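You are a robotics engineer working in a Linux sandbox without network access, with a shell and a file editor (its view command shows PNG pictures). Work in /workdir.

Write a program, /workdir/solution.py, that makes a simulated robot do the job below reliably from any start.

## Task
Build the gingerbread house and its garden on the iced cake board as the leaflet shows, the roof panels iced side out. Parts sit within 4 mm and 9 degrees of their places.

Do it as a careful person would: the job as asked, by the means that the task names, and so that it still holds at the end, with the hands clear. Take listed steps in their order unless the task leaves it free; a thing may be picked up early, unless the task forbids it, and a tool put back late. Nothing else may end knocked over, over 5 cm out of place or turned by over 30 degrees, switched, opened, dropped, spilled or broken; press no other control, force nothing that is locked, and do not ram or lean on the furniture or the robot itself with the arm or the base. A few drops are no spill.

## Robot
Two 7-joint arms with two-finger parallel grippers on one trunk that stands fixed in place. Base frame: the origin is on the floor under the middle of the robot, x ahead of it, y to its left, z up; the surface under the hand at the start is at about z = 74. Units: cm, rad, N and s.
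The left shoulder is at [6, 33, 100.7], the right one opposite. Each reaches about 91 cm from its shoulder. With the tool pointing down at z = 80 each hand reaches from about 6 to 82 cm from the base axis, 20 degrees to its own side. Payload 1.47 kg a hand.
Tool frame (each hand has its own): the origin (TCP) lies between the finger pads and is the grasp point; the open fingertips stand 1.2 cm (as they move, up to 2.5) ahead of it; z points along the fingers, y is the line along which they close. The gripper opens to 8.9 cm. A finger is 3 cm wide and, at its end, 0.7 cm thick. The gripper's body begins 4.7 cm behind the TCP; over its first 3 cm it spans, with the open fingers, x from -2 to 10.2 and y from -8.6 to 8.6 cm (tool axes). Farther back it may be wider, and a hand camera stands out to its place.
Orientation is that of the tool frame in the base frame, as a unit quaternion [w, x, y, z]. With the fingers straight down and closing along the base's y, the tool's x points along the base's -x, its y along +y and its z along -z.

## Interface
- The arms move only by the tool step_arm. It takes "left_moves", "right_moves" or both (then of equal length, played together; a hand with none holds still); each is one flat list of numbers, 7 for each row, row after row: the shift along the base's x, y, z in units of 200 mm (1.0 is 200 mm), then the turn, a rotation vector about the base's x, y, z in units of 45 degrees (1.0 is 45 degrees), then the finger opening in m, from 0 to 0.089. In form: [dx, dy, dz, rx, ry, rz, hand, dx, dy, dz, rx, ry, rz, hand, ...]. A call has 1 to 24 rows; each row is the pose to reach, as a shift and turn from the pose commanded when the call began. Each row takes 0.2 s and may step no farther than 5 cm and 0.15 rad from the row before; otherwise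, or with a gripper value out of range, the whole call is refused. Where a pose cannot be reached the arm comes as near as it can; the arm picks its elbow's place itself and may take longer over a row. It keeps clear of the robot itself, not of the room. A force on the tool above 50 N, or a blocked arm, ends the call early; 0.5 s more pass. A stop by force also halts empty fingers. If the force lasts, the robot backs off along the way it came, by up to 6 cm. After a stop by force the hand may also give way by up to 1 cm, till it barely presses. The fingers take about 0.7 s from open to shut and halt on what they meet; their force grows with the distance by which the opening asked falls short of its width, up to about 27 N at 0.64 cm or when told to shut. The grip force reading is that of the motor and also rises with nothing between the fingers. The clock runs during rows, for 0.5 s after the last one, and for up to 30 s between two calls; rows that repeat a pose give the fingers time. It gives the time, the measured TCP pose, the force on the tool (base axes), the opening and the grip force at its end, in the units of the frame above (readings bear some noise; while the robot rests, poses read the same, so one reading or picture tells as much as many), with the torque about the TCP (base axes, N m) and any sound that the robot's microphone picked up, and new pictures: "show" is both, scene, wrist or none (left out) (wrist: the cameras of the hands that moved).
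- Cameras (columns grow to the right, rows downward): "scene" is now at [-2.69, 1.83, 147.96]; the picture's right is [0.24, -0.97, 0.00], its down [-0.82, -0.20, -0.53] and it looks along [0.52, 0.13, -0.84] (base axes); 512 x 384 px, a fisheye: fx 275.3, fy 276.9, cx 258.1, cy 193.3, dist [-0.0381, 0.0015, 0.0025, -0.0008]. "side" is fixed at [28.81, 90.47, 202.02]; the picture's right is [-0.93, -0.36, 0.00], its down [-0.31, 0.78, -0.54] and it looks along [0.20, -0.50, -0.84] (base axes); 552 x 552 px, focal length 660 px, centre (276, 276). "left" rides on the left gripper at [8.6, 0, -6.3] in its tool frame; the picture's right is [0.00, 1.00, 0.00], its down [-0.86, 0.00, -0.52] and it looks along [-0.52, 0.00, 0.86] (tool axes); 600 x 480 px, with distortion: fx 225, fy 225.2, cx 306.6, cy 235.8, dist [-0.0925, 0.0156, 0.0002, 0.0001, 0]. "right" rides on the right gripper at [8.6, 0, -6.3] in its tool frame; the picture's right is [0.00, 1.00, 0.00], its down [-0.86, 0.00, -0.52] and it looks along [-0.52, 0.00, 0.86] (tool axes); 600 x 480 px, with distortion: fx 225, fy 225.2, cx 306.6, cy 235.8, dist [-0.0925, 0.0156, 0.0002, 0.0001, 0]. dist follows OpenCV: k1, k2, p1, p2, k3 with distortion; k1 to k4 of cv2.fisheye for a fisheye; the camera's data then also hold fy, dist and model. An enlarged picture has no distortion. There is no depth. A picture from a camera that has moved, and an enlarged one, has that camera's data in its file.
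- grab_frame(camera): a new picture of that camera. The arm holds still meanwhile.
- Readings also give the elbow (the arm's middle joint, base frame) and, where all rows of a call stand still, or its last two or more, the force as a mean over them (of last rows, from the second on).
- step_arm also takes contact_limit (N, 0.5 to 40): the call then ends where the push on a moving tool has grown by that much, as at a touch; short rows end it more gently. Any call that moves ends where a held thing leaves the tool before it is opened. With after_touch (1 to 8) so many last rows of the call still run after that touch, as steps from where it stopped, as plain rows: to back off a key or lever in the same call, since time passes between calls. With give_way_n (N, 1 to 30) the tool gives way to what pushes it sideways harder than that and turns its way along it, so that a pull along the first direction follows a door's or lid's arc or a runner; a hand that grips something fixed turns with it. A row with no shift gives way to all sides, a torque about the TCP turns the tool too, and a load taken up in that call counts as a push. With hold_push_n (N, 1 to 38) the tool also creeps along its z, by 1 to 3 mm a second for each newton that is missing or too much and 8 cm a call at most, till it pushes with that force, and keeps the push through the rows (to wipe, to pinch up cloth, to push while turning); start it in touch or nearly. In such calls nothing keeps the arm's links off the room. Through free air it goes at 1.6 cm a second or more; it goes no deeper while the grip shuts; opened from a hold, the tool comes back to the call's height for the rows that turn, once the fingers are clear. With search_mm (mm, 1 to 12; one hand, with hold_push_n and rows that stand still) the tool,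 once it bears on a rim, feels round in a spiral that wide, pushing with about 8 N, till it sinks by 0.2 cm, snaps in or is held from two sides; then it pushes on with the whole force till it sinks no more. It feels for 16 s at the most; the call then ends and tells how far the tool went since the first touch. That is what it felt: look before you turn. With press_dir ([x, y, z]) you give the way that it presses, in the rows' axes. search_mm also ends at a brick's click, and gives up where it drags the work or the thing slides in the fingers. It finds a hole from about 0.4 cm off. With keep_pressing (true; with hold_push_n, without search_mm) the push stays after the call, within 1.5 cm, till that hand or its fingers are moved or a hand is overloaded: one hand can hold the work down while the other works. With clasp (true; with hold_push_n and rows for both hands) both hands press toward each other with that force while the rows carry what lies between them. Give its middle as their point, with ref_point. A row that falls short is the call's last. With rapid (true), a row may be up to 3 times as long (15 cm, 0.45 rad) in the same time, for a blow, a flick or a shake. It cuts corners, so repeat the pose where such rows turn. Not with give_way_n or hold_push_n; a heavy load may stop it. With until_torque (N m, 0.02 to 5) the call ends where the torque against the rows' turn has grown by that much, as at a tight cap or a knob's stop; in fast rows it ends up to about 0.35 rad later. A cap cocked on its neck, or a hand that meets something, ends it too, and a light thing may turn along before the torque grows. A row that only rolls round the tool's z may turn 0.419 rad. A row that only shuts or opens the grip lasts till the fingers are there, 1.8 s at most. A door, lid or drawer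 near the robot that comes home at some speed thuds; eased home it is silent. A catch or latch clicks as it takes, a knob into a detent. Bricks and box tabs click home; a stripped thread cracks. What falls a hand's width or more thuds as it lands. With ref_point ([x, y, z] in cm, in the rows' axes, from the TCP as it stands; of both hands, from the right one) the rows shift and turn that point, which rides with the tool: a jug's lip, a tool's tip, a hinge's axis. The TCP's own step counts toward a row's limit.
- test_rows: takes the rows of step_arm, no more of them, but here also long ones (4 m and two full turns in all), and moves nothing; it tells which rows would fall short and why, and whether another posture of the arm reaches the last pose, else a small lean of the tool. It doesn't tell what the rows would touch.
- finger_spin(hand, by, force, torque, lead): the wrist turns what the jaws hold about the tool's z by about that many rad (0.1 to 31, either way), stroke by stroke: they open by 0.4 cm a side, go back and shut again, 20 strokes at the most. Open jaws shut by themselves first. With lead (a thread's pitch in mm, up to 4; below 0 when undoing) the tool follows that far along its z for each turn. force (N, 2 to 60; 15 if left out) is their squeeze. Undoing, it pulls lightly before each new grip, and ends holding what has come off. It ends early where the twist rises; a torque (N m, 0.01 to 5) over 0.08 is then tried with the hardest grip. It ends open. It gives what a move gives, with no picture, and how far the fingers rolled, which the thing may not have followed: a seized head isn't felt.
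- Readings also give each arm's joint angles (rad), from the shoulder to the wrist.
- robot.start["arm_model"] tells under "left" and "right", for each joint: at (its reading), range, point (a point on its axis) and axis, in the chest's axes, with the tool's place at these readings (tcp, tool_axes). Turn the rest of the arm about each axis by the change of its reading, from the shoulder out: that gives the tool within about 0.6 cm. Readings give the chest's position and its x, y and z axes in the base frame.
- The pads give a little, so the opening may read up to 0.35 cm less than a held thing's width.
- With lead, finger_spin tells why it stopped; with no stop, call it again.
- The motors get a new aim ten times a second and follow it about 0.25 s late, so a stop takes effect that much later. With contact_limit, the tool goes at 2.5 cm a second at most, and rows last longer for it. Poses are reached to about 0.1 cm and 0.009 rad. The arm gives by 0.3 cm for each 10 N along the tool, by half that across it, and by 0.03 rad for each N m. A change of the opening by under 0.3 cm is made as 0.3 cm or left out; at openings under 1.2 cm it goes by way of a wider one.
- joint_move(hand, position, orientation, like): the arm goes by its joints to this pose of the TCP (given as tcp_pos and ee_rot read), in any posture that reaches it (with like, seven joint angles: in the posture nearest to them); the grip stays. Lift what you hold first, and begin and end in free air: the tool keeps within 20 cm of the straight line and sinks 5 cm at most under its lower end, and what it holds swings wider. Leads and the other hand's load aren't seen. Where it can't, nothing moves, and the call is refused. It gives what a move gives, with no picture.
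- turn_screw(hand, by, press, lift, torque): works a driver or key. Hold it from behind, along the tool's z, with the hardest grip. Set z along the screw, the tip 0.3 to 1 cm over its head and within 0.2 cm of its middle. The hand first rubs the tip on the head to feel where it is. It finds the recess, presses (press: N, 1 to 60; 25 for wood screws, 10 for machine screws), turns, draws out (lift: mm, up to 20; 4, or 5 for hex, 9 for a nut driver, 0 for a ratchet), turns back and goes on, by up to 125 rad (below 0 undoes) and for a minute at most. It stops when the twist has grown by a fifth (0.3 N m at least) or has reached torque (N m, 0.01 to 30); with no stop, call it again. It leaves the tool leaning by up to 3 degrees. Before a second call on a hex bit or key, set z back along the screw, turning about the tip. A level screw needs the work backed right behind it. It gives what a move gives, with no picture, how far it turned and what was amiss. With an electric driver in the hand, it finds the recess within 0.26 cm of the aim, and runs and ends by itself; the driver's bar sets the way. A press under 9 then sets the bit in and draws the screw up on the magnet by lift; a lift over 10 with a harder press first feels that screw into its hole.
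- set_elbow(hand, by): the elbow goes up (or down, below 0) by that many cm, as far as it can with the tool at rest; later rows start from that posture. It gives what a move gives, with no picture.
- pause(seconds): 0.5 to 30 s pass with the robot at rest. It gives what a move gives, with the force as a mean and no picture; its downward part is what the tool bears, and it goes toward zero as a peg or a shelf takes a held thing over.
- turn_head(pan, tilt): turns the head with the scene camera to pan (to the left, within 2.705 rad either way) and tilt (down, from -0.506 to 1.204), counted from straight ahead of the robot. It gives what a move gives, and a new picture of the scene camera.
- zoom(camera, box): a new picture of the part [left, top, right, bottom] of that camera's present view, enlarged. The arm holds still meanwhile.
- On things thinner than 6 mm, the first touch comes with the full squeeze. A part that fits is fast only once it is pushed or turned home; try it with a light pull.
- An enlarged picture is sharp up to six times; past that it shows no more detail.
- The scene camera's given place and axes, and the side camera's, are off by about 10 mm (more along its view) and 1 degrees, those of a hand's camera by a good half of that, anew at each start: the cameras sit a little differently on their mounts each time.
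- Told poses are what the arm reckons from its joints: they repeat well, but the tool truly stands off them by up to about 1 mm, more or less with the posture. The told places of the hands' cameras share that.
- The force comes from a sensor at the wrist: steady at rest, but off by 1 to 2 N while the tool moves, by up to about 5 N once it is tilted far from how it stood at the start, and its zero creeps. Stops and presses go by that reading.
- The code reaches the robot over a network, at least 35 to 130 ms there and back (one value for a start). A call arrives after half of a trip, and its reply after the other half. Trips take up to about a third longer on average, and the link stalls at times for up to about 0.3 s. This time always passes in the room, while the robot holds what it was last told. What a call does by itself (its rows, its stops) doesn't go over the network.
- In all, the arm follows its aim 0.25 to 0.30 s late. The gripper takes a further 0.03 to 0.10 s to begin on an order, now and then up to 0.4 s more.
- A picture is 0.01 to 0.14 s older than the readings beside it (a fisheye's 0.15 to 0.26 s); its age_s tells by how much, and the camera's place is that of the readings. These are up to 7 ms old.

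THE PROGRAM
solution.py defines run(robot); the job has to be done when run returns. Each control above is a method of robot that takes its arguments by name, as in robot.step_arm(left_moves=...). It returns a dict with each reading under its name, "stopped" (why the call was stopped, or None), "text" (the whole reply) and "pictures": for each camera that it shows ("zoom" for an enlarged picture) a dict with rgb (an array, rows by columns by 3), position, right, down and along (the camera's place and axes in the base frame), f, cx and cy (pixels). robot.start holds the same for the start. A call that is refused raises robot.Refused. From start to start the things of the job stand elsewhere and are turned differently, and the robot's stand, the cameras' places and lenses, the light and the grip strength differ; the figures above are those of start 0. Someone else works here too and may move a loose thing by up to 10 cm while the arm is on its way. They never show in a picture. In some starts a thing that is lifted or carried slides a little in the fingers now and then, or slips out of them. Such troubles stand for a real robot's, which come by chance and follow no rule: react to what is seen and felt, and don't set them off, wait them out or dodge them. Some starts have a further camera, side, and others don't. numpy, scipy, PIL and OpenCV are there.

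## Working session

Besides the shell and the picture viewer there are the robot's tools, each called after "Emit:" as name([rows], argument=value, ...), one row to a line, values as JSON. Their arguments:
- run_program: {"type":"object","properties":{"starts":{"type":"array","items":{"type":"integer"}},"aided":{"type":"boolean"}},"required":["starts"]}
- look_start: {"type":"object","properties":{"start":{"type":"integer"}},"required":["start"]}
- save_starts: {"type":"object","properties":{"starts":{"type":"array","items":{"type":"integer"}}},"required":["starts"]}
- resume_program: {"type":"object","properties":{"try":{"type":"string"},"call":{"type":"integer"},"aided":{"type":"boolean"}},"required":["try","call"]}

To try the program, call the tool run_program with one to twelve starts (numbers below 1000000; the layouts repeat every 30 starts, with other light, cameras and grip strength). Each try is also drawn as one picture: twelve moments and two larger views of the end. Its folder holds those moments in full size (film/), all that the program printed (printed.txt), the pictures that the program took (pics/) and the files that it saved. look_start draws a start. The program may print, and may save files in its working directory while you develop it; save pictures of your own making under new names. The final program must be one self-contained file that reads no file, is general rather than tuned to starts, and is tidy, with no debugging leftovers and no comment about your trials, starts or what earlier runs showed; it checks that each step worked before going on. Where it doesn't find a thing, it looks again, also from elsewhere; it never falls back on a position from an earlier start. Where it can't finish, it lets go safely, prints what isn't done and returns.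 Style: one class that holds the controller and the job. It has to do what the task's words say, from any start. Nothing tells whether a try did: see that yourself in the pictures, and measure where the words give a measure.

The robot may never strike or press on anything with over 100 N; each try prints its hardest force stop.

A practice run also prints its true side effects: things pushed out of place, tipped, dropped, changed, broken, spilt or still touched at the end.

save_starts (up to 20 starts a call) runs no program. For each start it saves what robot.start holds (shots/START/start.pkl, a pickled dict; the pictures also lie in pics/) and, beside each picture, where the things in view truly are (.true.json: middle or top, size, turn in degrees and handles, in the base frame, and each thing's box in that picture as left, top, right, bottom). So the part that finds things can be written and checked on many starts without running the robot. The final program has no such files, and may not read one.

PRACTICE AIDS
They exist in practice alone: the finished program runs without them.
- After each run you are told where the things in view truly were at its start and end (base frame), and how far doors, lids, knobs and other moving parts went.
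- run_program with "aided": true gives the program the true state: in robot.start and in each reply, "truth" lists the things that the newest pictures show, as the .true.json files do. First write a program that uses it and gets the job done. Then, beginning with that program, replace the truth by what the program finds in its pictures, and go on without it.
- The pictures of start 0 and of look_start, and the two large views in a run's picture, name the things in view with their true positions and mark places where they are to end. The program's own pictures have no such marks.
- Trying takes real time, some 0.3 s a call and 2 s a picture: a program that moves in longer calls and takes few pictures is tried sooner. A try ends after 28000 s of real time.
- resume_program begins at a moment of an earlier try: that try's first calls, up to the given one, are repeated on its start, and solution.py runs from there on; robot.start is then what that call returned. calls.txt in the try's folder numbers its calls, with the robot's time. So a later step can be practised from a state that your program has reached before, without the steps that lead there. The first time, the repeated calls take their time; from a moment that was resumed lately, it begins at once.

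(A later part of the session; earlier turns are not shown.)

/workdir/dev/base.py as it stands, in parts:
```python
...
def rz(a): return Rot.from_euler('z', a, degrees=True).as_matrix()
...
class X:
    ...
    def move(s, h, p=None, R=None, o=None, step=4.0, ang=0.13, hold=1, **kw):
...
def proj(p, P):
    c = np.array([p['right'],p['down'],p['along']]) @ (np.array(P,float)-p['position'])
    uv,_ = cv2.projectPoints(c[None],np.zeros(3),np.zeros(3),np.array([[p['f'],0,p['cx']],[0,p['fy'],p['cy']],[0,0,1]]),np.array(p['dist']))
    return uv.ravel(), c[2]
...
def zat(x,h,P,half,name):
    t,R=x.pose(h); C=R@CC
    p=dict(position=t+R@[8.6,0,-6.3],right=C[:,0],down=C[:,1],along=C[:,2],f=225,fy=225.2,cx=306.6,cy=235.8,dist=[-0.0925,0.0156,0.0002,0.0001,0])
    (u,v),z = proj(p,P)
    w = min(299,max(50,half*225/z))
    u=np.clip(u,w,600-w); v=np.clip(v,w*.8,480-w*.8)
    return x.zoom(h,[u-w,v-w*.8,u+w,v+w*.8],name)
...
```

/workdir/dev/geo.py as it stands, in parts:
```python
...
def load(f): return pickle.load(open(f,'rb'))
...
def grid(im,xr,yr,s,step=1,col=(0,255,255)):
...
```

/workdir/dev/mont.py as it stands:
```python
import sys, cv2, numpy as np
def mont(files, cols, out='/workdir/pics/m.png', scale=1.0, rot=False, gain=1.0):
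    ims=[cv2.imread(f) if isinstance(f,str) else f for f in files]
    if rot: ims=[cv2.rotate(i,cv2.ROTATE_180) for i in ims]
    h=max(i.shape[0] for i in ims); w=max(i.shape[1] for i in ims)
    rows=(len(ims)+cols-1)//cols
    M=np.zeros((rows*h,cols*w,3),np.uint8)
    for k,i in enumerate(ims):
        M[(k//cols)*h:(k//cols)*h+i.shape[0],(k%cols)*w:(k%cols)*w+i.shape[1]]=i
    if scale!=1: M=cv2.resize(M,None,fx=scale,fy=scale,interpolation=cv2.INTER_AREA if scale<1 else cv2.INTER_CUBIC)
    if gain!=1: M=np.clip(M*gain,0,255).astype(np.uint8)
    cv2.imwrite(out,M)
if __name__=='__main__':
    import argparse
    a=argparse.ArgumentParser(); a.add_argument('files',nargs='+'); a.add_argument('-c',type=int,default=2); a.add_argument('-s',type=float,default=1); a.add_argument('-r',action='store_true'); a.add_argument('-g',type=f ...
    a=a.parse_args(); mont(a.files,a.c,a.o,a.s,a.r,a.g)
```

```bash
cd /workdir/dev && cat > eng.py <<'EOF'
import numpy as np, cv2
from types import SimpleNamespace as Record
from scipy.spatial.transform import Rotation
from scipy.optimize import least_squares
from scipy.ndimage import map_coordinates

def frame(x=0.0, y=0.0, z=0.0, yaw=0.0, pitch=0.0, roll=0.0):
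    pose = np.eye(4)
    pose[:3, :3] = Rotation.from_euler("ZYX", [yaw, pitch, roll], degrees=True).as_matrix()
    pose[:3, 3] = x, y, z
    return pose
def apply(pose, points): return np.asarray(points, float) @ pose[:3, :3].T + pose[:3, 3]
inv = np.linalg.inv

def prism(outline, depth, pose=np.eye(4)):
    flat = np.array(outline, float)
    if np.sum(flat[:, 0] * np.roll(flat[:, 1], -1) - flat[:, 1] * np.roll(flat[:, 0], -1)) < 0:
        flat = flat[::-1]
    n = len(flat)
    verts = np.vstack([np.insert(flat, 1, y, axis=1) for y in (-depth / 2, depth / 2)])
    faces = [list(range(n)), list(range(2 * n - 1, n - 1, -1))]
    faces += [[(i + 1) % n, i, i + n, (i + 1) % n + n] for i in range(n)]
    return apply(pose, verts), faces

def lathe(profile, pose=np.eye(4), n=24, closed=False):
    turn = np.arange(n) * 2 * np.pi / n
    verts = np.array([(r * np.cos(a), r * np.sin(a), z) for r, z in profile for a in turn])
    m = len(profile)
    faces = [[k * n + i, k * n + (i + 1) % n, (k + 1) % m * n + (i + 1) % n, (k + 1) % m * n + i]
             for k in range(m if closed else m - 1) for i in range(n)]
    if not closed:
        faces += [list(range(n - 1, -1, -1)), list(range((m - 1) * n, m * n))]
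    return apply(pose, verts), faces

def mesh(*solids):
    verts, faces = np.zeros((0, 3)), []
    for v, fs in solids:
        faces += [np.array(f) + len(verts) for f in fs]
        verts = np.vstack([verts, v])
    normals = np.array([np.cross(verts[f], verts[np.roll(f, -1)]).sum(0) for f in faces])
    normals /= np.linalg.norm(normals, axis=1)[:, None]
    owner = {(a, b): k for k, f in enumerate(faces) for a, b in zip(f, np.roll(f, -1))}
    edges = np.array([(a, b, k, owner[b, a]) for (a, b), k in owner.items()])
    return Record(verts=verts, faces=faces, normals=normals, edges=edges, anchors=verts[[f[0] for f in faces]])

def project(view, pts):
    return pts[..., :2] / pts[..., 2:] * view.f + view.centre

def render(view, bodies):
    h, w = view.rgb.shape[:2]
    near = np.zeros((h, w), np.float32); owner = np.full((h, w), -1, np.int16)
    for k, (shape, pose) in enumerate(bodies):
        verts = apply(pose, shape.verts)
        normals = shape.normals @ pose[:3, :3].T
        offsets = np.sum(normals * apply(pose, shape.anchors), axis=1)
        if verts[:, 2].max() < 1: continue
        pix = project(view, np.column_stack([verts[:, :2], np.maximum(verts[:, 2], 0.5)]))
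        for i in np.flatnonzero(offsets < -1e-6):
            poly = pix[shape.faces[i]]
            x0, y0 = np.maximum(poly.min(0), 0).astype(int)
            x1, y1 = np.minimum(poly.max(0) + 2, (w, h)).astype(int)
            if x1 <= x0 or y1 <= y0: continue
            mask = np.zeros((y1 - y0, x1 - x0), np.uint8)
            cv2.fillPoly(mask, [np.rint((poly - (x0, y0)) * 8).astype(np.int32)], 1, shift=3)
            a, b, c = normals[i] / offsets[i]
            plane = a * (np.arange(x0, x1) - view.centre[0]) / view.f + c + (b * (np.arange(y0, y1) - view.centre[1]) / view.f)[:, None]
            plane = np.minimum(plane, 1 / max(verts[shape.faces[i], 2].min(), 0.5))
            win = (mask > 0) & (plane > near[y0:y1, x0:x1])
            near[y0:y1, x0:x1][win] = plane[win]; owner[y0:y1, x0:x1][win] = k
    return near, owner

def contour(view, shape, pose, spacing=5.0):
    """sample points on contour edges: edge index, share along it, outward image normal"""
    verts = apply(pose, shape.verts)
    front = np.sum((shape.normals @ pose[:3, :3].T) * apply(pose, shape.anchors), axis=1) < 0
    e = shape.edges[front[shape.edges[:, 2]] & ~front[shape.edges[:, 3]]]
    e = e[np.minimum(verts[e[:, 0], 2], verts[e[:, 1], 2]) > 1]
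    a, b = project(view, verts[e[:, 0]]), project(view, verts[e[:, 1]])
    length = np.linalg.norm(b - a, axis=1)
    count = np.minimum(np.rint(length / spacing), 200).astype(int)
    k = np.repeat(np.arange(len(e)), count)
    share = (np.arange(len(k)) - np.repeat(np.cumsum(count) - count, count) + 0.5) / count[k]
    d = (b - a)[k] / length[k, None]
    return e[k, 0], e[k, 1], share[:, None], np.column_stack([-d[:, 1], d[:, 0]])

def sample(img, pix, order=1):
    return map_coordinates(img, [pix[..., 1], pix[..., 0]], order=order, mode='nearest')

def find_edges(view, feature, pix, normal, reach):
    steps = np.arange(-reach - 3, reach + 4, 1.0)
    along = np.column_stack([normal[:, 1], -normal[:, 0]])
    prof = sum(sample(feature, pix[:, None] + steps[:, None] * normal[:, None] + s * along[:, None]) for s in (-1.5, 0, 1.5)) / 3
    drop = (prof[:, :-4] + prof[:, 1:-3] - prof[:, 3:-1] - prof[:, 4:]) / 2
    off = steps[2:-2]
    best = np.argmax((drop * (1 - 0.5 * (off / (reach + 1)) ** 2))[:, 1:-1], axis=1) + 1
    i = np.arange(len(pix))
    l, m, r = drop[i, best - 1], drop[i, best], drop[i, best + 1]
    shift = off[best] + np.clip(0.5 * (l - r) / np.minimum(l - 2 * m + r, -1e-6), -0.5, 0.5)
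    return shift, m

def mkview(p):
    R = np.array([p['right'], p['down'], p['along']]).T
    told = np.eye(4); told[:3, :3] = Rotation.from_matrix(R).as_matrix(); told[:3, 3] = p['position']
    logs = np.log(cv2.GaussianBlur(p['rgb'].astype(np.float32), (0, 0), 0.7) + 12)
    return Record(rgb=p['rgb'], told=told, f=p['f'], centre=np.array([p['cx'], p['cy']]) + OFF, logs=logs, state=p.get('state'))
OFF = 0.0
def six(v):
    T = np.eye(4); T[:3, :3] = Rotation.from_rotvec(v[3:6], degrees=True).as_matrix(); T[:3, 3] = v[:3]; return T
HUE = dict(blue=(-1, 0, 1), brown=(1, 0, -1), green=(-0.6, 1, -0.4), white=(1, 0.3, -0.7), dark=(-.33,-.33,-.33))
EOF
cat > fitboard.py <<'EOF'
import sys, pickle, glob, eng
from eng import *
def rail(x,y,L,yaw,w,z0,h,c):
    return prism([(-w/2,z0),(w/2,z0),(w/2,z0+h-c),(w/2-c,z0+h),(-w/2+c,z0+h),(-w/2,z0+h-c)],L,frame(x,y,0,yaw))
P0=dict(z0=1.2,hw=0.7,ht=0.9,hm=0.9,hf=0.8,hr=0.35,w=0.36,g=0.9,c=0.06,wx=4.5,wy=4.6,wl=5.6,we=10.2,tx=11.05,ty=4.6,tl=5.4,tg=1.4,mx=7.05,my=-4.5,ml=3.6,fx=9.3,fy=-9.25,fl=7.2,rx=2.15,ry1=-4.4,ry2=-9.0,ri=1.05,ro=1.42,H=22.4,W=29.0,zp=1.0,ew=1.6)
def board(P):
    p=Record(**P); S=[]; o=(p.g+p.w)/2
    R=lambda x,y,L,yaw,h: S.append(rail(x,y,L,yaw,p.w,p.z0,h,p.c))
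    for s in (-1,1):
        for t in (-1,1):
            R(s*p.wx+t*o,p.wy,p.wl,0,p.hw); R(s*p.wx,p.wy+t*(p.we+p.w)/2,p.ew,90,p.hw)
            for u in (-1,1): R(s*p.tx+t*o,p.ty+u*(p.tl+p.tg)/4,(p.tl-p.tg)/2,0,p.ht)
            R(s*p.tx,p.ty+t*(p.tl+p.w)/2,p.ew,90,p.ht)
            R(s*p.mx,p.my+t*o,p.ml,90,p.hm); R(s*p.mx+t*(p.ml+p.w)/2,p.my,p.ew,0,p.hm)
            R(s*p.fx,p.fy+t*o,p.fl,90,p.hf); R(s*p.fx+t*(p.fl+p.w)/2,p.fy,p.ew,0,p.hf)
        for y in (p.ry1,p.ry2):
            z,h,c=p.z0,p.hr,p.c
            S.append(lathe([(p.ri,z),(p.ro,z),(p.ro,z+h-c),(p.ro-c,z+h),(p.ri+c,z+h),(p.ri,z+h-c)],frame(s*p.rx,y),n=16,closed=True))
    return S
def V(P): return np.vstack([v for v,f in board(P)])
def fit(views,P,free,x0,reaches,prior_z=0.03):
    P=dict(P); x=np.array(list(x0)+[P[k] for k in free],float); xs=x.copy()
    def cam(x,v): return inv(v.told@six(x[4:10]))@frame(*x[:4])
    V0=V(P); J=np.array([(V({**P,k:P[k]+1e-3})-V0)/1e-3 for k in free]).reshape(len(free),*V0.shape)
    for reach in reaches:
        P.update(zip(free,x[10:])); M=mesh(*board(P)); obs=[]
        for v in views:
            T=cam(x,v); a,b,s,n=contour(v,M,T)
            c=apply(T,M.verts[a]*(1-s)+M.verts[b]*s); pix=project(v,c)
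            near,own=render(v,[(M,T)])
            h,w=own.shape
            ok=(pix>6).all(1)&(pix<(w-7,h-7)).all(1)&(sample(own,pix+2*n,0)<0)&(sample(own,pix+3.5*n,0)<0)&(sample(own,pix-2*n,0)==0)
            sh,st=find_edges(v,v.logs@np.float32(HUE['blue']),pix,n,max(2,int(reach*v.f/np.median(c[:,2]))))
            ok&=st>0.12
            obs.append((v,a[ok],b[ok],s[ok],n[ok],(pix+sh[:,None]*n)[ok]))
        def res(x,split=False):
            W=V0+np.tensordot(x[10:]-xs[10:],J,1) if free else V0
            r=[np.sum((project(v,apply(cam(x,v),W[a]*(1-s)+W[b]*s))-e)*n,1) for v,a,b,s,n,e in obs]
            if split: return r
            return np.concatenate(r+[[(x[2]-74)/prior_z],(x[10:]-xs[10:])/0.3])
        x=least_squares(res,x,loss='soft_l1' if reach>0.15 else 'cauchy',f_scale=0.7,max_nfev=12).x
        r=res(x,True); print(reach,np.round(x[:10],3),[round(float(np.median(abs(q))),2) for q in r],sum(map(len,r)))
    P.update(zip(free,x[10:]))
    return x,P,obs,cam
if __name__=='__main__':
    np.set_printoptions(linewidth=200,suppress=True)
    views=[mkview(pickle.load(open(f,'rb'))) for f in sorted(glob.glob('../runs/008_start0/cal_left*.pkl'))]
    x,P,obs,cam=fit(views,P0,[],[51.1,14.6,74,170,0,0,0,0,0,0],[1.0,0.8,0.6,0.4,0.3,0.2])
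    views+=[mkview(pickle.load(open(f,'rb'))) for f in sorted(glob.glob('../runs/004_start0/bz*.pkl'))]
    free=[k for k in P0 if k not in ('H','W','zp','z0','c')]
    x,P,obs,cam=fit(views,P,free,x[:10],[0.3,0.2,0.15,0.1,0.1],prior_z=3)
    print({k:round(float(v),3) for k,v in P.items()})
    pickle.dump((x,P),open('board.pkl','wb'))
    from mont import mont
    ims=[]
    for v,a,b,s,n,e in [obs[i] for i in (1,9,15,20)]:
        im=cv2.resize(v.rgb[:,:,::-1],None,fx=1.5,fy=1.5); W=V(P)
        for q in project(v,apply(cam(x,v),W[a]*(1-s)+W[b]*s)): cv2.circle(im,tuple(np.rint((q+.5)*1.5-.5).astype(int)),1,(0,0,255),-1)
        ims.append(im)
    mont(ims,2,scale=0.85)
EOF
time python3 fitboard.py
```

```text
1.0 [ 51.046  14.699  74.254 169.813   0.023   0.56   -0.717  -0.331  -0.483  -0.726] [1.21, 1.22, 1.41, 0.96, 0.89, 1.13, 1.08, 1.28] 5496
0.8 [ 51.044  14.7    74.251 169.951  -0.003   0.573  -0.735  -0.32   -0.433  -0.846] [0.81, 0.94, 1.17, 0.79, 0.76, 0.88, 0.86, 0.99] 5995
0.6 [ 51.044  14.7    74.25  169.965  -0.007   0.574  -0.735  -0.317  -0.424  -0.856] [0.82, 0.95, 1.16, 0.79, 0.76, 0.87, 0.86, 0.99] 5996
0.4 [ 51.044  14.7    74.251 169.963  -0.007   0.574  -0.735  -0.317  -0.425  -0.855] [0.82, 0.95, 1.16, 0.79, 0.76, 0.87, 0.86, 0.99] 5999
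0.3 [ 51.044  14.7    74.251 169.998  -0.014   0.574  -0.735  -0.316  -0.406  -0.885] [0.81, 0.95, 1.16, 0.79, 0.76, 0.87, 0.86, 0.99] 5993
0.2 [ 51.044  14.7    74.251 170.063  -0.028   0.574  -0.734  -0.316  -0.371  -0.939] [0.81, 0.95, 1.16, 0.79, 0.77, 0.87, 0.86, 1.01] 5992
0.3 [ 51.036  14.668  74.321 169.875  -0.019   0.613  -0.553  -0.187  -0.399  -0.747] [0.24, 0.25, 0.36, 0.22, 0.2, 0.25, 0.26, 0.32, 0.25, 0.27, 0.59, 0.23, 0.47, 0.24, 0.5, 0.39, 0.42, 0.32, 0.27, 0.26, 0.32, 0.31, 0.38] 15028
0.2 [ 51.035  14.668  74.323 169.88   -0.019   0.615  -0.545  -0.182  -0.397  -0.753] [0.22, 0.25, 0.37, 0.2, 0.18, 0.22, 0.25, 0.31, 0.24, 0.24, 0.61, 0.22, 0.45, 0.23, 0.43, 0.34, 0.36, 0.25, 0.27, 0.24, 0.3, 0.3, 0.36] 14803
0.15 [ 51.035  14.667  74.326 169.89   -0.024   0.618  -0.544  -0.178  -0.385  -0.758] [0.22, 0.24, 0.38, 0.21, 0.17, 0.21, 0.25, 0.31, 0.24, 0.23, 0.66, 0.23, 0.47, 0.23, 0.42, 0.32, 0.33, 0.24, 0.26, 0.24, 0.29, 0.29, 0.36] 14839
0.1 [ 51.035  14.667  74.326 169.891  -0.025   0.618  -0.543  -0.177  -0.384  -0.759] [0.22, 0.24, 0.37, 0.2, 0.17, 0.21, 0.25, 0.31, 0.24, 0.23, 0.5, 0.23, 0.47, 0.23, 0.42, 0.31, 0.33, 0.24, 0.26, 0.24, 0.29, 0.3, 0.36] 14829
0.1 [ 51.035  14.667  74.326 169.891  -0.025   0.618  -0.543  -0.177  -0.384  -0.759] [0.22, 0.24, 0.37, 0.2, 0.17, 0.21, 0.25, 0.31, 0.24, 0.23, 0.5, 0.23, 0.47, 0.23, 0.42, 0.31, 0.33, 0.24, 0.26, 0.24, 0.29, 0.3, 0.36] 14829
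{'z0': 1.2, 'hw': 0.573, 'ht': 0.568, 'hm': 0.586, 'hf': 0.582, 'hr': 0.265, 'w': 0.391, 'g': 0.781, 'c': 0.06, 'wx': 4.509, 'wy': 4.508, 'wl': 5.507, 'we': 10.158, 'tx': 11.027, 'ty': 4.506, 'tl': 5.32, 'tg': 1.492, 'mx': 7.013, 'my': -4.511, 'ml': 3.511, 'fx': 9.221, 'fy': -9.222, 'fl': 7.123, 'rx': 2.103, 'ry1': -4.316, 'ry2': -8.925, 'ri': 0.985, 'ro': 1.369, 'H': 22.4, 'W': 29.0, 'zp': 1.0, 'ew': 1.502}
real	0m19.070s
user	0m23.585s
sys	0m0.804s
```

View /workdir/pics/m.png

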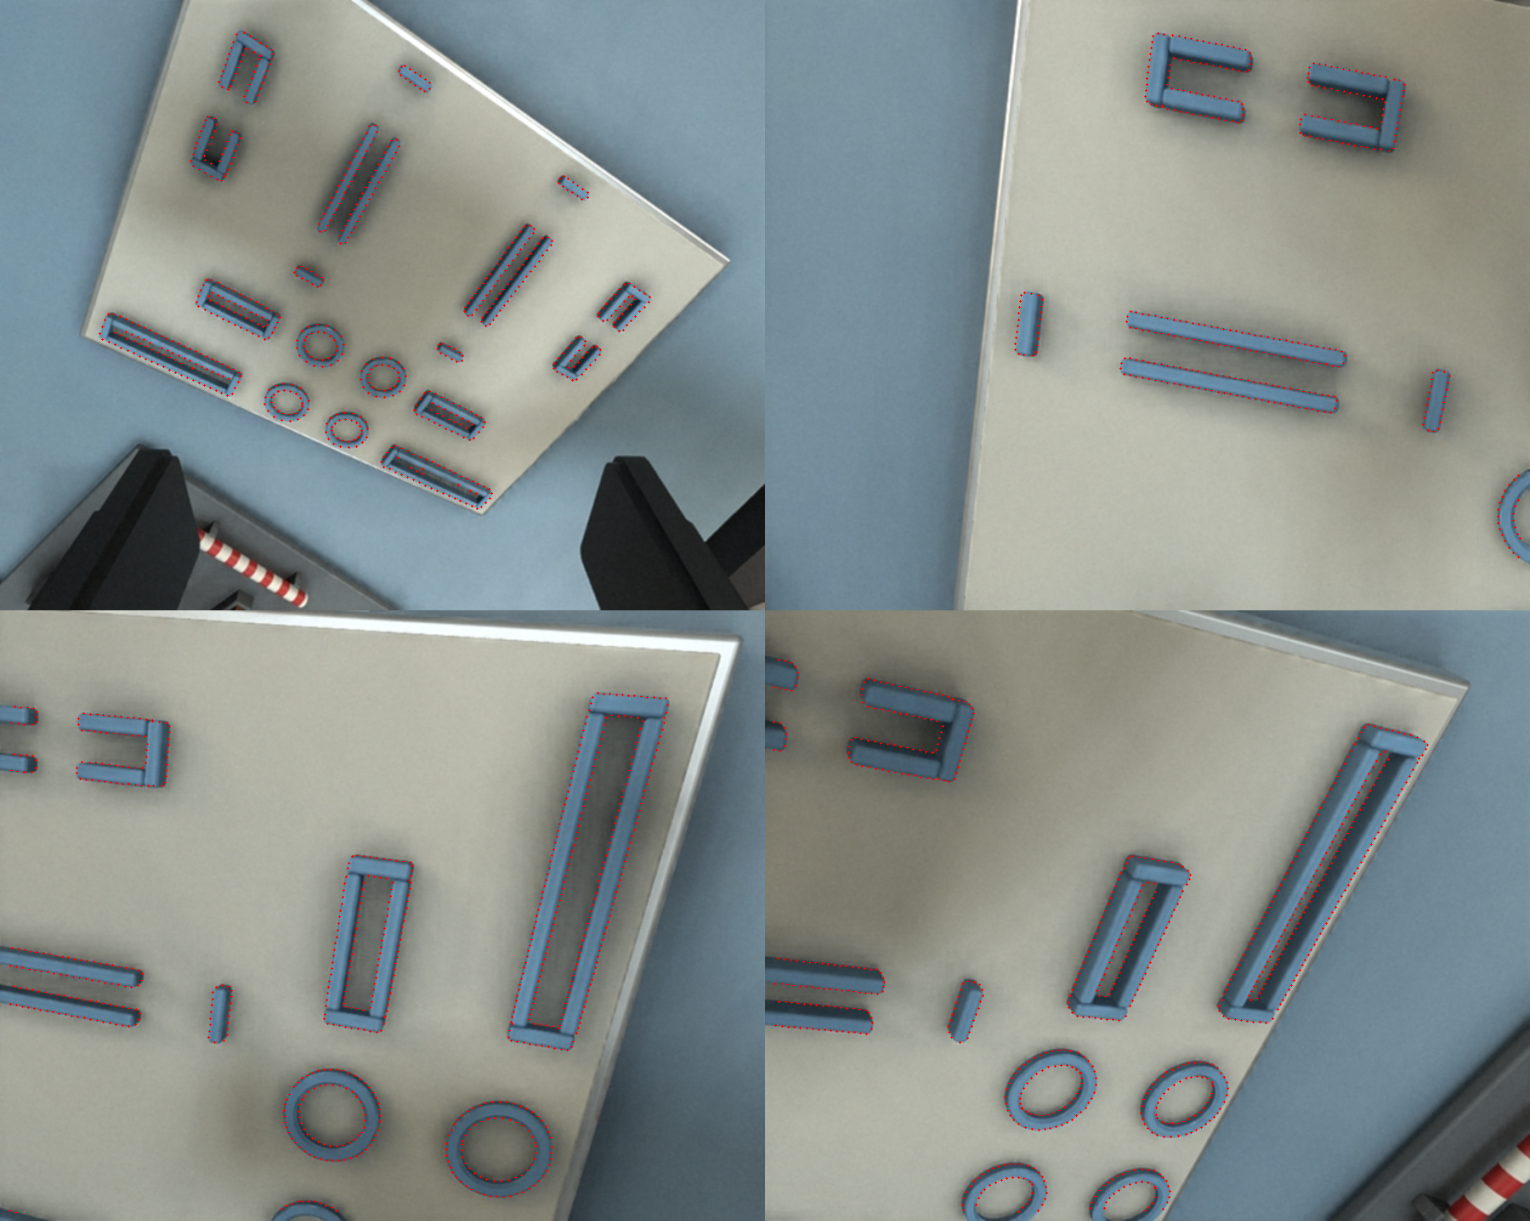

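```bash
cd /workdir && cat > dev/p6.py <<'EOF'
def run(robot):
    x = X(robot)
    B=np.array([51.1,14.6,75.5])
    x.move('left',[40,40,105],T(90))
    k=0
    for psi,pitch,hh in ((-30,0,19),(-110,0,19),(-110,0,12),(-190,0,19),(-190,-20,19),(-265,0,19),(-190,0,27),(-120,15,19)):
        R=T(psi,pitch); ps=B+[-3,-4,hh]-rz(psi)@[3+hh*np.tan(np.radians(pitch)),0,0]
        x.move('right',ps,R); zat(x,'right',B,19,f'cal_right{k}'); k+=1
    x.move('right',[48,-5,103],T(-190)); x.move('right',[48,-3,100],T(-270,59))
    def pick(h,c,top,psi,depth,name,show,spsi,other):
        p=np.array([c[0],c[1],top-depth])
        x.move(h,[p[0],p[1],95],T(psi),o=3.0)
        x.move(h,p+[0,0,5],T(psi)); zat(x,h,p+[0,0,-2],8,name+'_pre')
        x.move(h,p,T(psi),step=1.5,contact_limit=5)
        x.move(h,o=0,hold=4)
        x.move(h,p+[0,0,3],T(psi),step=1)
        x.move(h,[p[0],p[1],99],T(psi))
        x.move(h,show,T(spsi))
        zat(x,h,np.array(show)+[0,0,-3],8,name+'_own')
        zat(x,other,np.array(show)+[0,0,-4],9,name+'_a')
        s=np.sign(spsi)
        x.move(h,show,T(spsi-s*90)); x.move(h,show,T(spsi-s*155))
        zat(x,other,np.array(show)+[0,0,-4],9,name+'_b')
        x.move(h,[p[0],p[1],99],T(psi)); x.move(h,p+[0,0,2.5],T(psi))
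        x.move(h,p,T(psi),step=0.5,contact_limit=4)
        x.move(h,o=3,hold=3); x.move(h,[p[0],p[1],97],T(psi))
    S=[48,9,100]
    pick('left',(42.2,48.1),81.4,65,0.7,'wall',S,180,'right')
    pick('left',(61.2,46.2),86.8,65,1.0,'gable',S,180,'right')
    pick('left',(50.3,51.3),83.4,65,0.7,'roof',S,180,'right')
    x.move('right',[48,-15,103],T(-190))
    x.move('left',[48,25,103],T(190)); x.move('left',[48,15,100],T(270,59))
    S=[48,5,98]
    pick('right',(73.7,-19.6),80.0,-86,0,'foot',S,-180,'left')
    pick('right',(68.2,-20.0),81.1,-86,0,'man',S,-180,'left')
    pick('right',(62.8,-20.8),78.3,-86,-0.8,'fence',S,-180,'left')
    x.move('right',[79.2,-19.3,90],T(-86))
    print(x.last['truth'])
EOF
cat dev/base.py dev/p6.py > solution.py
```

```text
(no output)
```

Emit:
run_program(starts=[0], aided=true)

```text
start 0: the program ran to its end; ended at 230 s after 131 calls; force stops 0; side effects: none; picture: runs/009_start0/film.png
truly, at the start (base frame, cm): iced cake board middle [51.1, 14.6, 75.0], turned 170.0 degrees; gingerbread wall middle [47.6, 59.6, 78.2], turned -115.0 degrees; gingerbread gable middle [61.2, 46.2, 80.9], turned -115.0 degrees; gingerbread roof panel middle [50.3, 51.3, 79.2], turned -115.0 degrees; tree foot middle [73.1, -9.6, 77.5], turned -86.0 degrees; tree top middle [78.6, -9.3, 78.8], turned -86.0 degrees; gingerbread man middle [67.6, -10.0, 78.1], turned -86.0 degrees; gingerbread fence middle [62.1, -9.8, 76.6], turned -86.0 degrees; gingerbread wall middle [42.2, 48.1, 78.2], turned -115.0 degrees; gingerbread gable middle [66.1, 43.8, 80.9], turned -115.0 degrees; gingerbread roof panel middle [55.6, 48.8, 79.2], turned -115.0 degrees; tree foot middle [73.7, -19.6, 77.5], turned -86.0 degrees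; tree top middle [79.2, -19.3, 78.8], turned -86.0 degrees; gingerbread man middle [68.2, -20.0, 78.1], turned -86.0 degrees; gingerbread fence middle [62.8, -20.8, 76.6], turned -86.0 degrees; candy stick middle [53.6, 38.2, 76.3], turned -25.0 degrees
truly, at the end (base frame, cm): iced cake board middle [51.1, 14.6, 75.0], turned 170.0 degrees; gingerbread wall middle [47.6, 59.6, 78.2], turned -115.0 degrees; gingerbread gable middle [61.3, 46.4, 81.5], turned -115.0 degrees; gingerbread roof panel middle [50.4, 51.3, 79.2], turned -115.0 degrees; tree foot middle [73.1, -9.6, 77.5], turned -86.0 degrees; tree top middle [78.6, -9.3, 78.8], turned -86.0 degrees; gingerbread man middle [67.6, -10.0, 78.1], turned -86.0 degrees; gingerbread fence middle [62.1, -9.8, 76.6], turned -86.0 degrees; gingerbread wall middle [42.2, 48.1, 78.2], turned -115.0 degrees; gingerbread gable middle [66.1, 43.8, 80.9], turned -115.0 degrees; gingerbread roof panel middle [55.6, 48.8, 79.2], turned -115.0 degrees; tree foot middle [73.7, -19.6, 77.5], turned -86.0 degrees; tree top middle [79.2, -19.3, 78.8], turned -86.0 degrees; gingerbread man middle [68.2, -19.9, 78.1], turned -86.0 degrees; gingerbread fence middle [62.7, -20.9, 76.6], turned -86.0 degrees; candy stick middle [53.6, 38.2, 76.3], turned -25.0 degrees
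ht at [ 62.77 -20.82  96.96] err [-0.03 -0.02 -0.04] 0.0021 F [-0.3, 0.1, -0.6] o 2.99 0.0 q [0.901, 0.536, -0.908, 1.524, 0.431, 1.297, -1.696]
right at [ 75.16 -19.66  91.84] err [-4.04 -0.36  1.84] 0.0061 F [0.2, 0.2, -0.8] o 2.99 0.0 q [0.281, 1.213, -0.602, 0.319, 0.559, 1.66, -1.543]
[{'name': 'iced cake board', 'centre': [51.1, 14.6, 75.0], 'size': [29.0, 22.4, 2.1], 'yaw': 170.0, 'tilt': 0, 'foot_top_z': [74.0, 76.1]}, {'name': 'gingerbread wall', 'centre': [47.6, 59.6, 78.2], 'size': [10.0, 0.7, 6.4], 'yaw': -115.0, 'tilt': 0, 'foot_top_z': [75.0, 81.4]}, {'name': 'gingerbread gable', 'centre': [61.3, 46.4, 81.5], 'size': [14.4, 0.7, 11.8], 'yaw': -115.0, 'tilt': 6, 'foot_top_z': [74.9, 88.1]}, {'name': 'gingerbread roof panel', 'centre': [50.4, 51.3, 79.2], 'size': [11.5, 0.7, 8.4], 'yaw': -115.0, 'tilt': 0, 'foot_top_z': [75.0, 83.4]}, {'name': 'tree foot', 'centre': [73.1, -9.6, 77.5], 'size': [5.2, 0.7, 5.0], 'yaw': -86.0, 'tilt': 0, 'foot_top_z': [75.0, 80.0]}, {'name': 'tree top', 'centre': [78.6, -9.3, 78.8], 'size': [5.2, 0.7, 7.6], 'yaw': -86.0, 'tilt': 0, 'foot_top_z': [75.0, 82.6]}, {'name': 'gingerbread man', 'centre': [67.6, -10.0, 78.1], 'size': [4.6, 0.7, 6.2], 'yaw': -86.0, 'tilt': 0, 'foot_top_z': [75.0, 81.1]}, {'name': 'gingerbread fence', 'centre': [62.1, -9.8, 76.6], 'size': [7.0, 0.7, 3.3], 'yaw': -86.0, 'tilt': 0, 'foot_top_z': [75.0, 78.3]}, {'name': 'gingerbread wall', 'centre': [42.2, 48.1, 78.2], 'size': [10.0, 0.7, 6.4], 'yaw': -115.0, 'tilt': 0, 'foot_top_z': [75.0, 81.4]}, {'name': 'gingerbread gable', 'centre': [66.1, 43.8, 80.9], 'size': [14.4, 0.7, 11.8], 'yaw': -115.0, 'tilt': 0, 'foot_top_z': [75.0, 86.8]}, {'name': 'gingerbread roof panel', 'centre': [55.6, 48.8, 79.2], 'size': [11.5, 0.7, 8.4], 'yaw': -115.0, 'tilt': 0, 'foot_top_z':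 [75.0, 83.4]}, {'name': 'tree foot', 'centre': [73.7, -19.6, 77.5], 'size': [5.2, 0.7, 5.0], 'yaw': -86.0, 'tilt': 0, 'foot_top_z': [75.0, 80.0]}, {'name': 'tree top', 'centre': [79.2, -19.3, 78.8], 'size': [5.2, 0.7, 7.6], 'yaw': -86.0, 'tilt': 0, 'foot_top_z': [75.0, 82.6]}, {'name': 'gingerbread man', 'centre': [68.2, -19.9, 78.1], 'size': [4.6, 0.7, 6.2], 'yaw': -86.0, 'tilt': 0, 'foot_top_z': [75.0, 81.1]}, {'name': 'gingerbread fence', 'centre': [62.7, -20.9, 76.6], 'size': [7.0, 0.7, 3.3], 'yaw': -86.0, 'tilt': 0, 'foot_top_z': [75.0, 78.3]}, {'name': 'candy stick', 'centre': [53.6, 38.2, 76.3], 'size': [11.0, 1.1, 1.1], 'yaw': -25.0, 'tilt': 9, 'foot_top_z': [75.7, 77.0]}]
```

```bash
cd /workdir/runs/009_start0; grep -n -A1 STOP printed.txt | cut -c1-130; grep -E "o 0\.[0-9]+ [12]" printed.txt | cut -c1-110 | awk 'NR%4==1' | head -14; python3 /workdir/dev/mont.py wall_a.png gable_a.png gable_b.png roof_b.png foot_a.png man_a.png fence_a.png man_b.png -c 4 -r -g 1.3 -s 0.75 -o /workdir/pics/m.png; python3 /workdir/dev/mont.py wall_pre.png wall_own.png gable_own.png fence_own.png -c 4 -g 1.3 -s 0.6 -o /workdir/pics/m2.png
```

```text
37:STOP stopped in row 5 (left hand): the force on the tool changed by as much as was asked; the commanded pose now lies on the ro
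38-left at [61.21 46.08 86.94] err [ 0.01 -0.12  1.14] 0.0033 F [-0.1, -0.1, 1.0] o 0.65 26.6 q [0.351, 0.525, -0.691, 1.754, 0.39
--
52:STOP stopped in row 6 (left hand): the force on the tool changed by as much as was asked; the commanded pose now lies on the ro
53-left at [50.42 51.23 83.3 ] err [ 0.12 -0.07  0.6 ] 0.0072 F [-0.1, 0.2, 0.7] o 0.65 26.5 q [0.223, 0.276, -0.63, 2.176, 0.241,
--
70:STOP stopped in row 7 (right hand): the force on the tool changed by as much as was asked; the commanded pose now lies on the r
71-right at [ 73.7  -19.61  80.3 ] err [ 0.   -0.01  0.3 ] 0.0042 F [-0.2, 0.1, 0.2] o 0.65 26.6 q [0.473, 1.038, -0.525, 1.031, 0
--
99:STOP stopped in row 6 (right hand): the force on the tool changed by as much as was asked; the commanded pose now lies on the r
100-right at [ 62.84 -20.8   80.1 ] err [0.04 0.   1.  ] 0.0021 F [-0.2, 0.1, -0.6] o 0.65 26.7 q [0.859, 0.745, -0.785, 1.723, 0.
left at [42.15 48.12 80.67] err [0.01 0.   0.  ] 0.0 F [0.0, -0.2, 0.0] o 0.61 26.4 q [1.279, -0.339, -1.714, 
left at [ 47.96   9.01 100.05] err [-0.04  0.01  0.05] 0.0065 F [-0.1, -0.2, -0.3] o 0.61 26.6 q [0.74, 0.024,
left at [42.21 48.13 80.73] err [0.01 0.03 0.03] 0.002 F [0.1, 0.0, 0.1] o 0.61 26.1 q [0.412, 0.056, -0.801, 
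left at [ 48.     9.02 100.02] err [0.   0.02 0.02] 0.0075 F [-0.1, 0.0, -0.3] o 0.65 26.5 q [0.998, 0.035, -0
left at [61.12 46.18 88.3 ] err [-0.08 -0.02  0.  ] 0.0026 F [0.0, -0.1, -0.3] o 0.68 26.6 q [0.365, 0.506, -0
left at [50.21 51.32 99.02] err [-0.09  0.02  0.02] 0.0085 F [0.0, -0.2, -0.4] o 0.65 26.4 q [0.4, 0.017, -0.7
left at [50.31 51.36 98.97] err [ 0.01  0.06 -0.03] 0.0062 F [-0.2, -0.4, -0.3] o 0.65 26.2 q [0.262, 0.021, -
right at [ 73.61 -19.58  83.01] err [-0.09  0.02  0.01] 0.0033 F [-0.3, 0.1, -0.4] o 0.65 26.5 q [0.527, 1.04,
right at [47.99  5.02 98.04] err [-0.01  0.02  0.04] 0.0031 F [-0.5, 0.3, -0.5] o 0.65 26.6 q [1.22, 0.37, -0.
right at [ 68.19 -20.07  81.06] err [0.01 0.   0.01] 0.0 F [-0.3, 0.3, -0.2] o 0.61 27.0 q [0.66, 0.843, -0.64
right at [48.    4.94 98.01] err [ 0.   -0.06  0.01] 0.0117 F [-0.4, 0.3, -0.5] o 0.61 26.4 q [1.372, 0.415, -
right at [ 68.21 -20.04  81.06] err [ 0.01 -0.04 -0.04] 0.0029 F [-0.2, 0.3, 0.3] o 0.61 26.5 q [0.71, 0.874, 
right at [47.95  5.02 97.91] err [-0.05  0.02 -0.09] 0.0035 F [-0.2, 0.0, -0.5] o 0.65 26.9 q [1.606, 0.597, -
right at [ 62.78 -20.77  81.66] err [-0.02  0.03  0.06] 0.0021 F [-0.1, 0.2, -0.6] o 0.65 26.6 q [0.859, 0.71,
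```

View /workdir/pics/m.png

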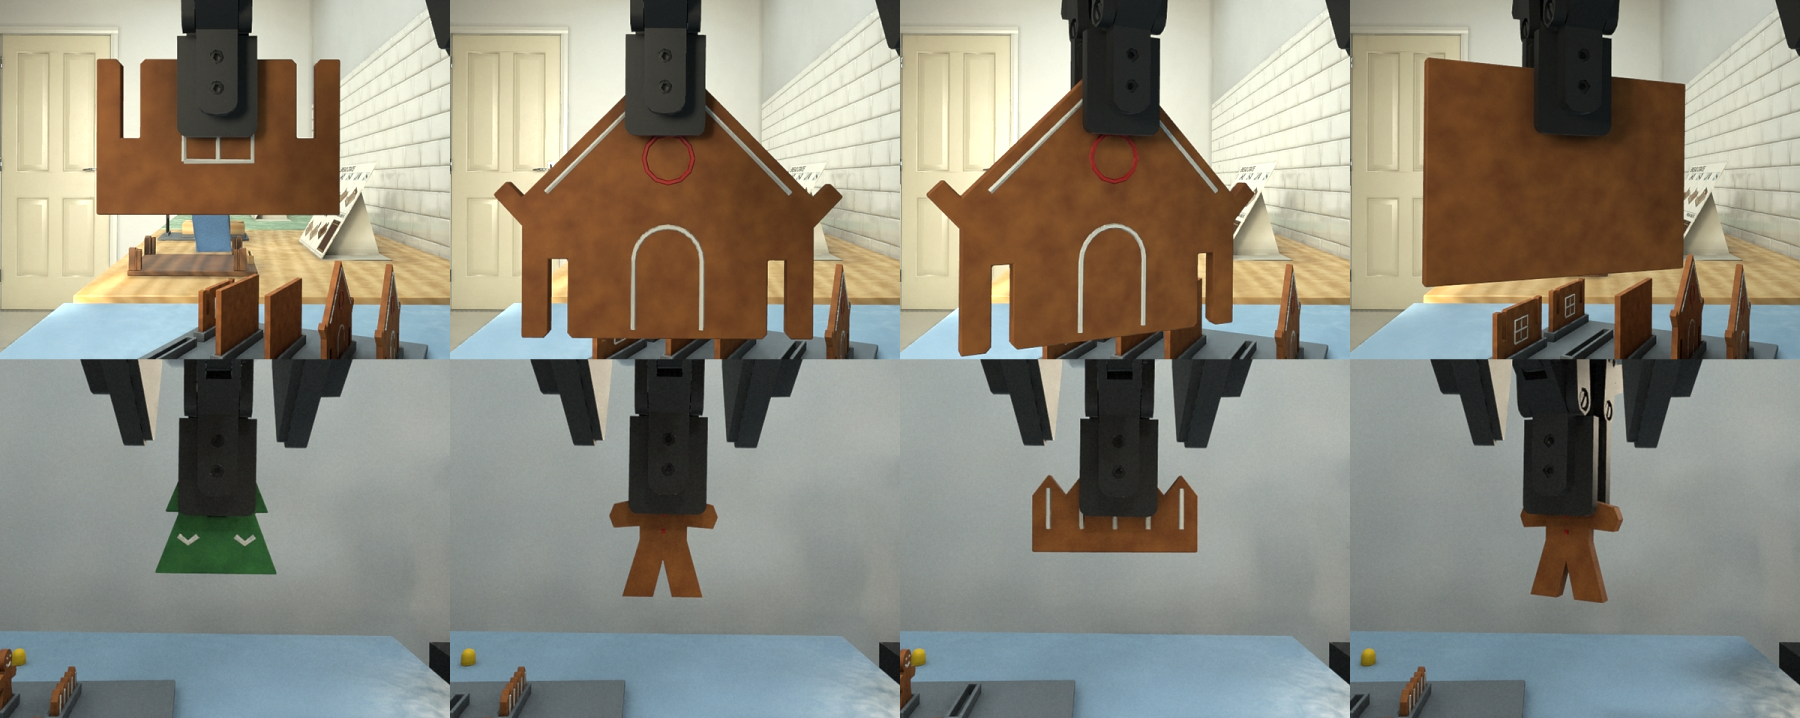

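View /workdir/pics/m2.png

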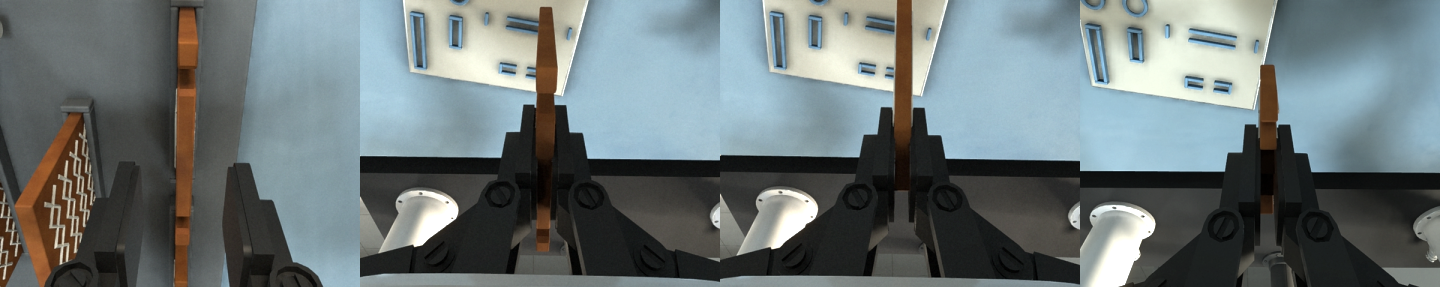

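```bash
cd /workdir/dev && cat >> eng.py <<'EOF'
def solve(residual, x, prior, scale, steps=4):
    """robust Gauss-Newton; prior = (mean, sigma)"""
    x = np.array(x, float)
    for _ in range(steps):
        r = residual(x)
        J = np.column_stack([(residual(x + 1e-4 * e) - r) / 1e-4 for e in np.eye(len(x))])
        w = 1 / (1 + (r / scale) ** 2)
        x -= np.linalg.solve(J.T @ (J * w[:, None]) + np.diag(prior[1] ** -2.0), J.T @ (w * r) + (x - prior[0]) / prior[1] ** 2)
    return x
def toolpose(st,h):
    q=st[h+'_ee_rot']; T=np.eye(4); T[:3,:3]=Rotation.from_quat([*q[1:],q[0]]).as_matrix(); T[:3,3]=st[h+'_tcp_pos']; return T
EOF
python3 - <<'EOF'
import re
s=open('fitboard.py').read()
s=s.replace("return np.concatenate(r+[[(x[2]-74)/prior_z],(x[10:]-xs[10:])/0.3])","return np.concatenate(r)")
s=s.replace("x=least_squares(res,x,loss='soft_l1' if reach>0.15 else 'cauchy',f_scale=0.7,max_nfev=12).x","x=solve(res,x,(xs,np.array([9,9,prior_z,9,3,3,3,3,3,3]+[0.3]*len(free))),max(0.7,reach*5))")
s=s.replace("r=res(x,True); print(","r=res(x,True)\n    print(")
s=s[:s.index("if __name__")]
s=s.replace("P0=dict(z0=1.2,hw=0.7,ht=0.9,hm=0.9,hf=0.8,hr=0.35,w=0.36,g=0.9,c=0.06,wx=4.5,wy=4.6,wl=5.6,we=10.2,tx=11.05,ty=4.6,tl=5.4,tg=1.4,mx=7.05,my=-4.5,ml=3.6,fx=9.3,fy=-9.25,fl=7.2,rx=2.15,ry1=-4.4,ry2=-9.0,ri=1.05,ro=1.42,H=22.4,W=29.0,zp=1.0,ew=1.6)",
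"P0=dict(z0=1.5,hw=0.58,ht=0.58,hm=0.58,hf=0.58,hr=0.27,w=0.38,g=0.79,c=0.06,wx=4.5,wy=4.5,wl=5.5,we=10.12,tx=11.0,ty=4.5,tl=5.31,tg=1.5,mx=7.0,my=-4.5,ml=3.5,fx=9.2,fy=-9.2,fl=7.11,rx=2.1,ry1=-4.3,ry2=-8.9,ri=0.985,ro=1.365,ew=1.5)")
open('fitboard.py','w').write(s)
EOF
cat > cal0.py <<'EOF'
from fitboard import *
import eng
np.set_printoptions(linewidth=200,suppress=True)
L=lambda pat:[mkview(pickle.load(open(f,'rb'))) for f in sorted(glob.glob(pat))]
he={}
for off in (0,-0.5):
  eng.OFF=off
  for h,pat in (('left','../runs/008_start0/cal_left*.pkl'),('right','../runs/009_start0/cal_right*.pkl')):
    views=L(pat)
    x,P,obs,cam=fit(views,P0,[],[51.1,14.6,74,170,0,0,0,0,0,0],[1.0,0.7,0.4,0.2,0.1],prior_z=3)
    he[h]=x[4:10]
    M=np.array([inv(toolpose(v.state,h))@v.told for v in views]); print(np.round(M.mean(0)[:3],4).tolist(), M.std(0)[:3,3])
pickle.dump(he,open('he0.pkl','wb'))
EOF
python3 cal0.py
```

```text
0.1 [ 51.037  14.671  74.055 170.252  -0.146   0.589  -0.488  -0.235  -0.113  -1.071] [0.16, 0.2, 0.25, 0.21, 0.13, 0.22, 0.26, 0.27] 5960
[[-0.0015, -0.8559, -0.5172, 8.5718], [1.0, -0.0013, -0.0008, -0.0094], [0.0, -0.5172, 0.8559, -6.3489]] [0.05775742 0.07673096 0.01364364]
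0.1 [ 51.039  14.603  74.006 169.719  -0.271  -0.116  -0.132   0.051  -0.086  -0.087] [0.15, 0.24, 0.2, 0.23, 0.22, 0.22, 0.27, 0.26] 6319
[[-0.0012, -0.856, -0.517, 8.5886], [1.0, -0.0006, -0.0012, 0.0271], [0.0007, -0.517, 0.856, -6.25]] [0.04166075 0.04899766 0.02083884]
0.1 [ 51.037  14.671  74.048 170.27   -0.175   0.56   -0.474  -0.216  -0.124  -1.075] [0.16, 0.21, 0.26, 0.22, 0.13, 0.23, 0.26, 0.26] 5970
[[-0.0015, -0.8559, -0.5172, 8.5718], [1.0, -0.0013, -0.0008, -0.0094], [0.0, -0.5172, 0.8559, -6.3489]] [0.05775742 0.07673096 0.01364364]
0.1 [ 51.042  14.598  74.    169.685  -0.291  -0.144  -0.118   0.071  -0.117  -0.044] [0.16, 0.23, 0.2, 0.21, 0.22, 0.24, 0.28, 0.27] 6321
[[-0.0012, -0.856, -0.517, 8.5886], [1.0, -0.0006, -0.0012, 0.0271], [0.0007, -0.517, 0.856, -6.25]] [0.04166075 0.04899766 0.02083884]
```

```bash
cd /workdir/dev && cat > outl.py <<'EOF'
from eng import *
import eng, pickle, geo
from mont import mont
eng.OFF=-0.5
he=pickle.load(open('he0.pkl','rb'))
def rect(v,T,xr,yr,s):
    xs=np.arange(xr[0],xr[1],1/s); ys=np.arange(yr[1],yr[0],-1/s)
    X,Y=np.meshgrid(xs,ys); P=np.stack([X,0*X,Y],-1)
    uv=project(v,apply(T,P)).astype(np.float32)
    return geo.grid(cv2.remap(v.rgb[:,:,::-1].copy(),uv[...,0],uv[...,1],cv2.INTER_CUBIC),xr,yr,s,col=(255,255,0))
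L=lambda f:mkview(pickle.load(open(f,'rb')))
if __name__=='__main__':
    ims=[]
    for n,h,o,H,xr,s in (('gable','left','right',10.8,(-7.6,7.6),60),('wall','left','right',5.7,(-5.5,5.5),60)):
        v=L(f'../runs/009_start0/{n}_a.pkl')
        T=inv(v.told@six(he[o]))@toolpose(v.state,h)@frame(0,0,H,0,180)@frame(0,0,0)
        sg=np.sign(inv(T)[1,3]); ims.append(rect(v,T@frame(0,.35*sg,0),xr,(-.5,H+1.2),s))
    mont(ims,2,gain=1.2)
    ims=[]
    for f,c,xr,yr in (('gar0',(67.6,-10.0),(-3,3),(-.3,6.6)),('gar2',(73.7,-19.6),(-3,3),(-.3,5.5)),('gar2',(79.2,-19.3),(-3,3),(-.3,8)),):
        v=L(f'../runs/004_start0/{f}.pkl')
        T=inv(v.told@six(he['right']))@frame(*c,75,-86)
        sg=np.sign(inv(T)[1,3]); ims.append(rect(v,T@frame(0,.35*sg,0),xr,yr,80))
    mont(ims,3,out='../pics/m2.png',gain=1.4)
EOF
python3 outl.py
```

```text
(no output)
```

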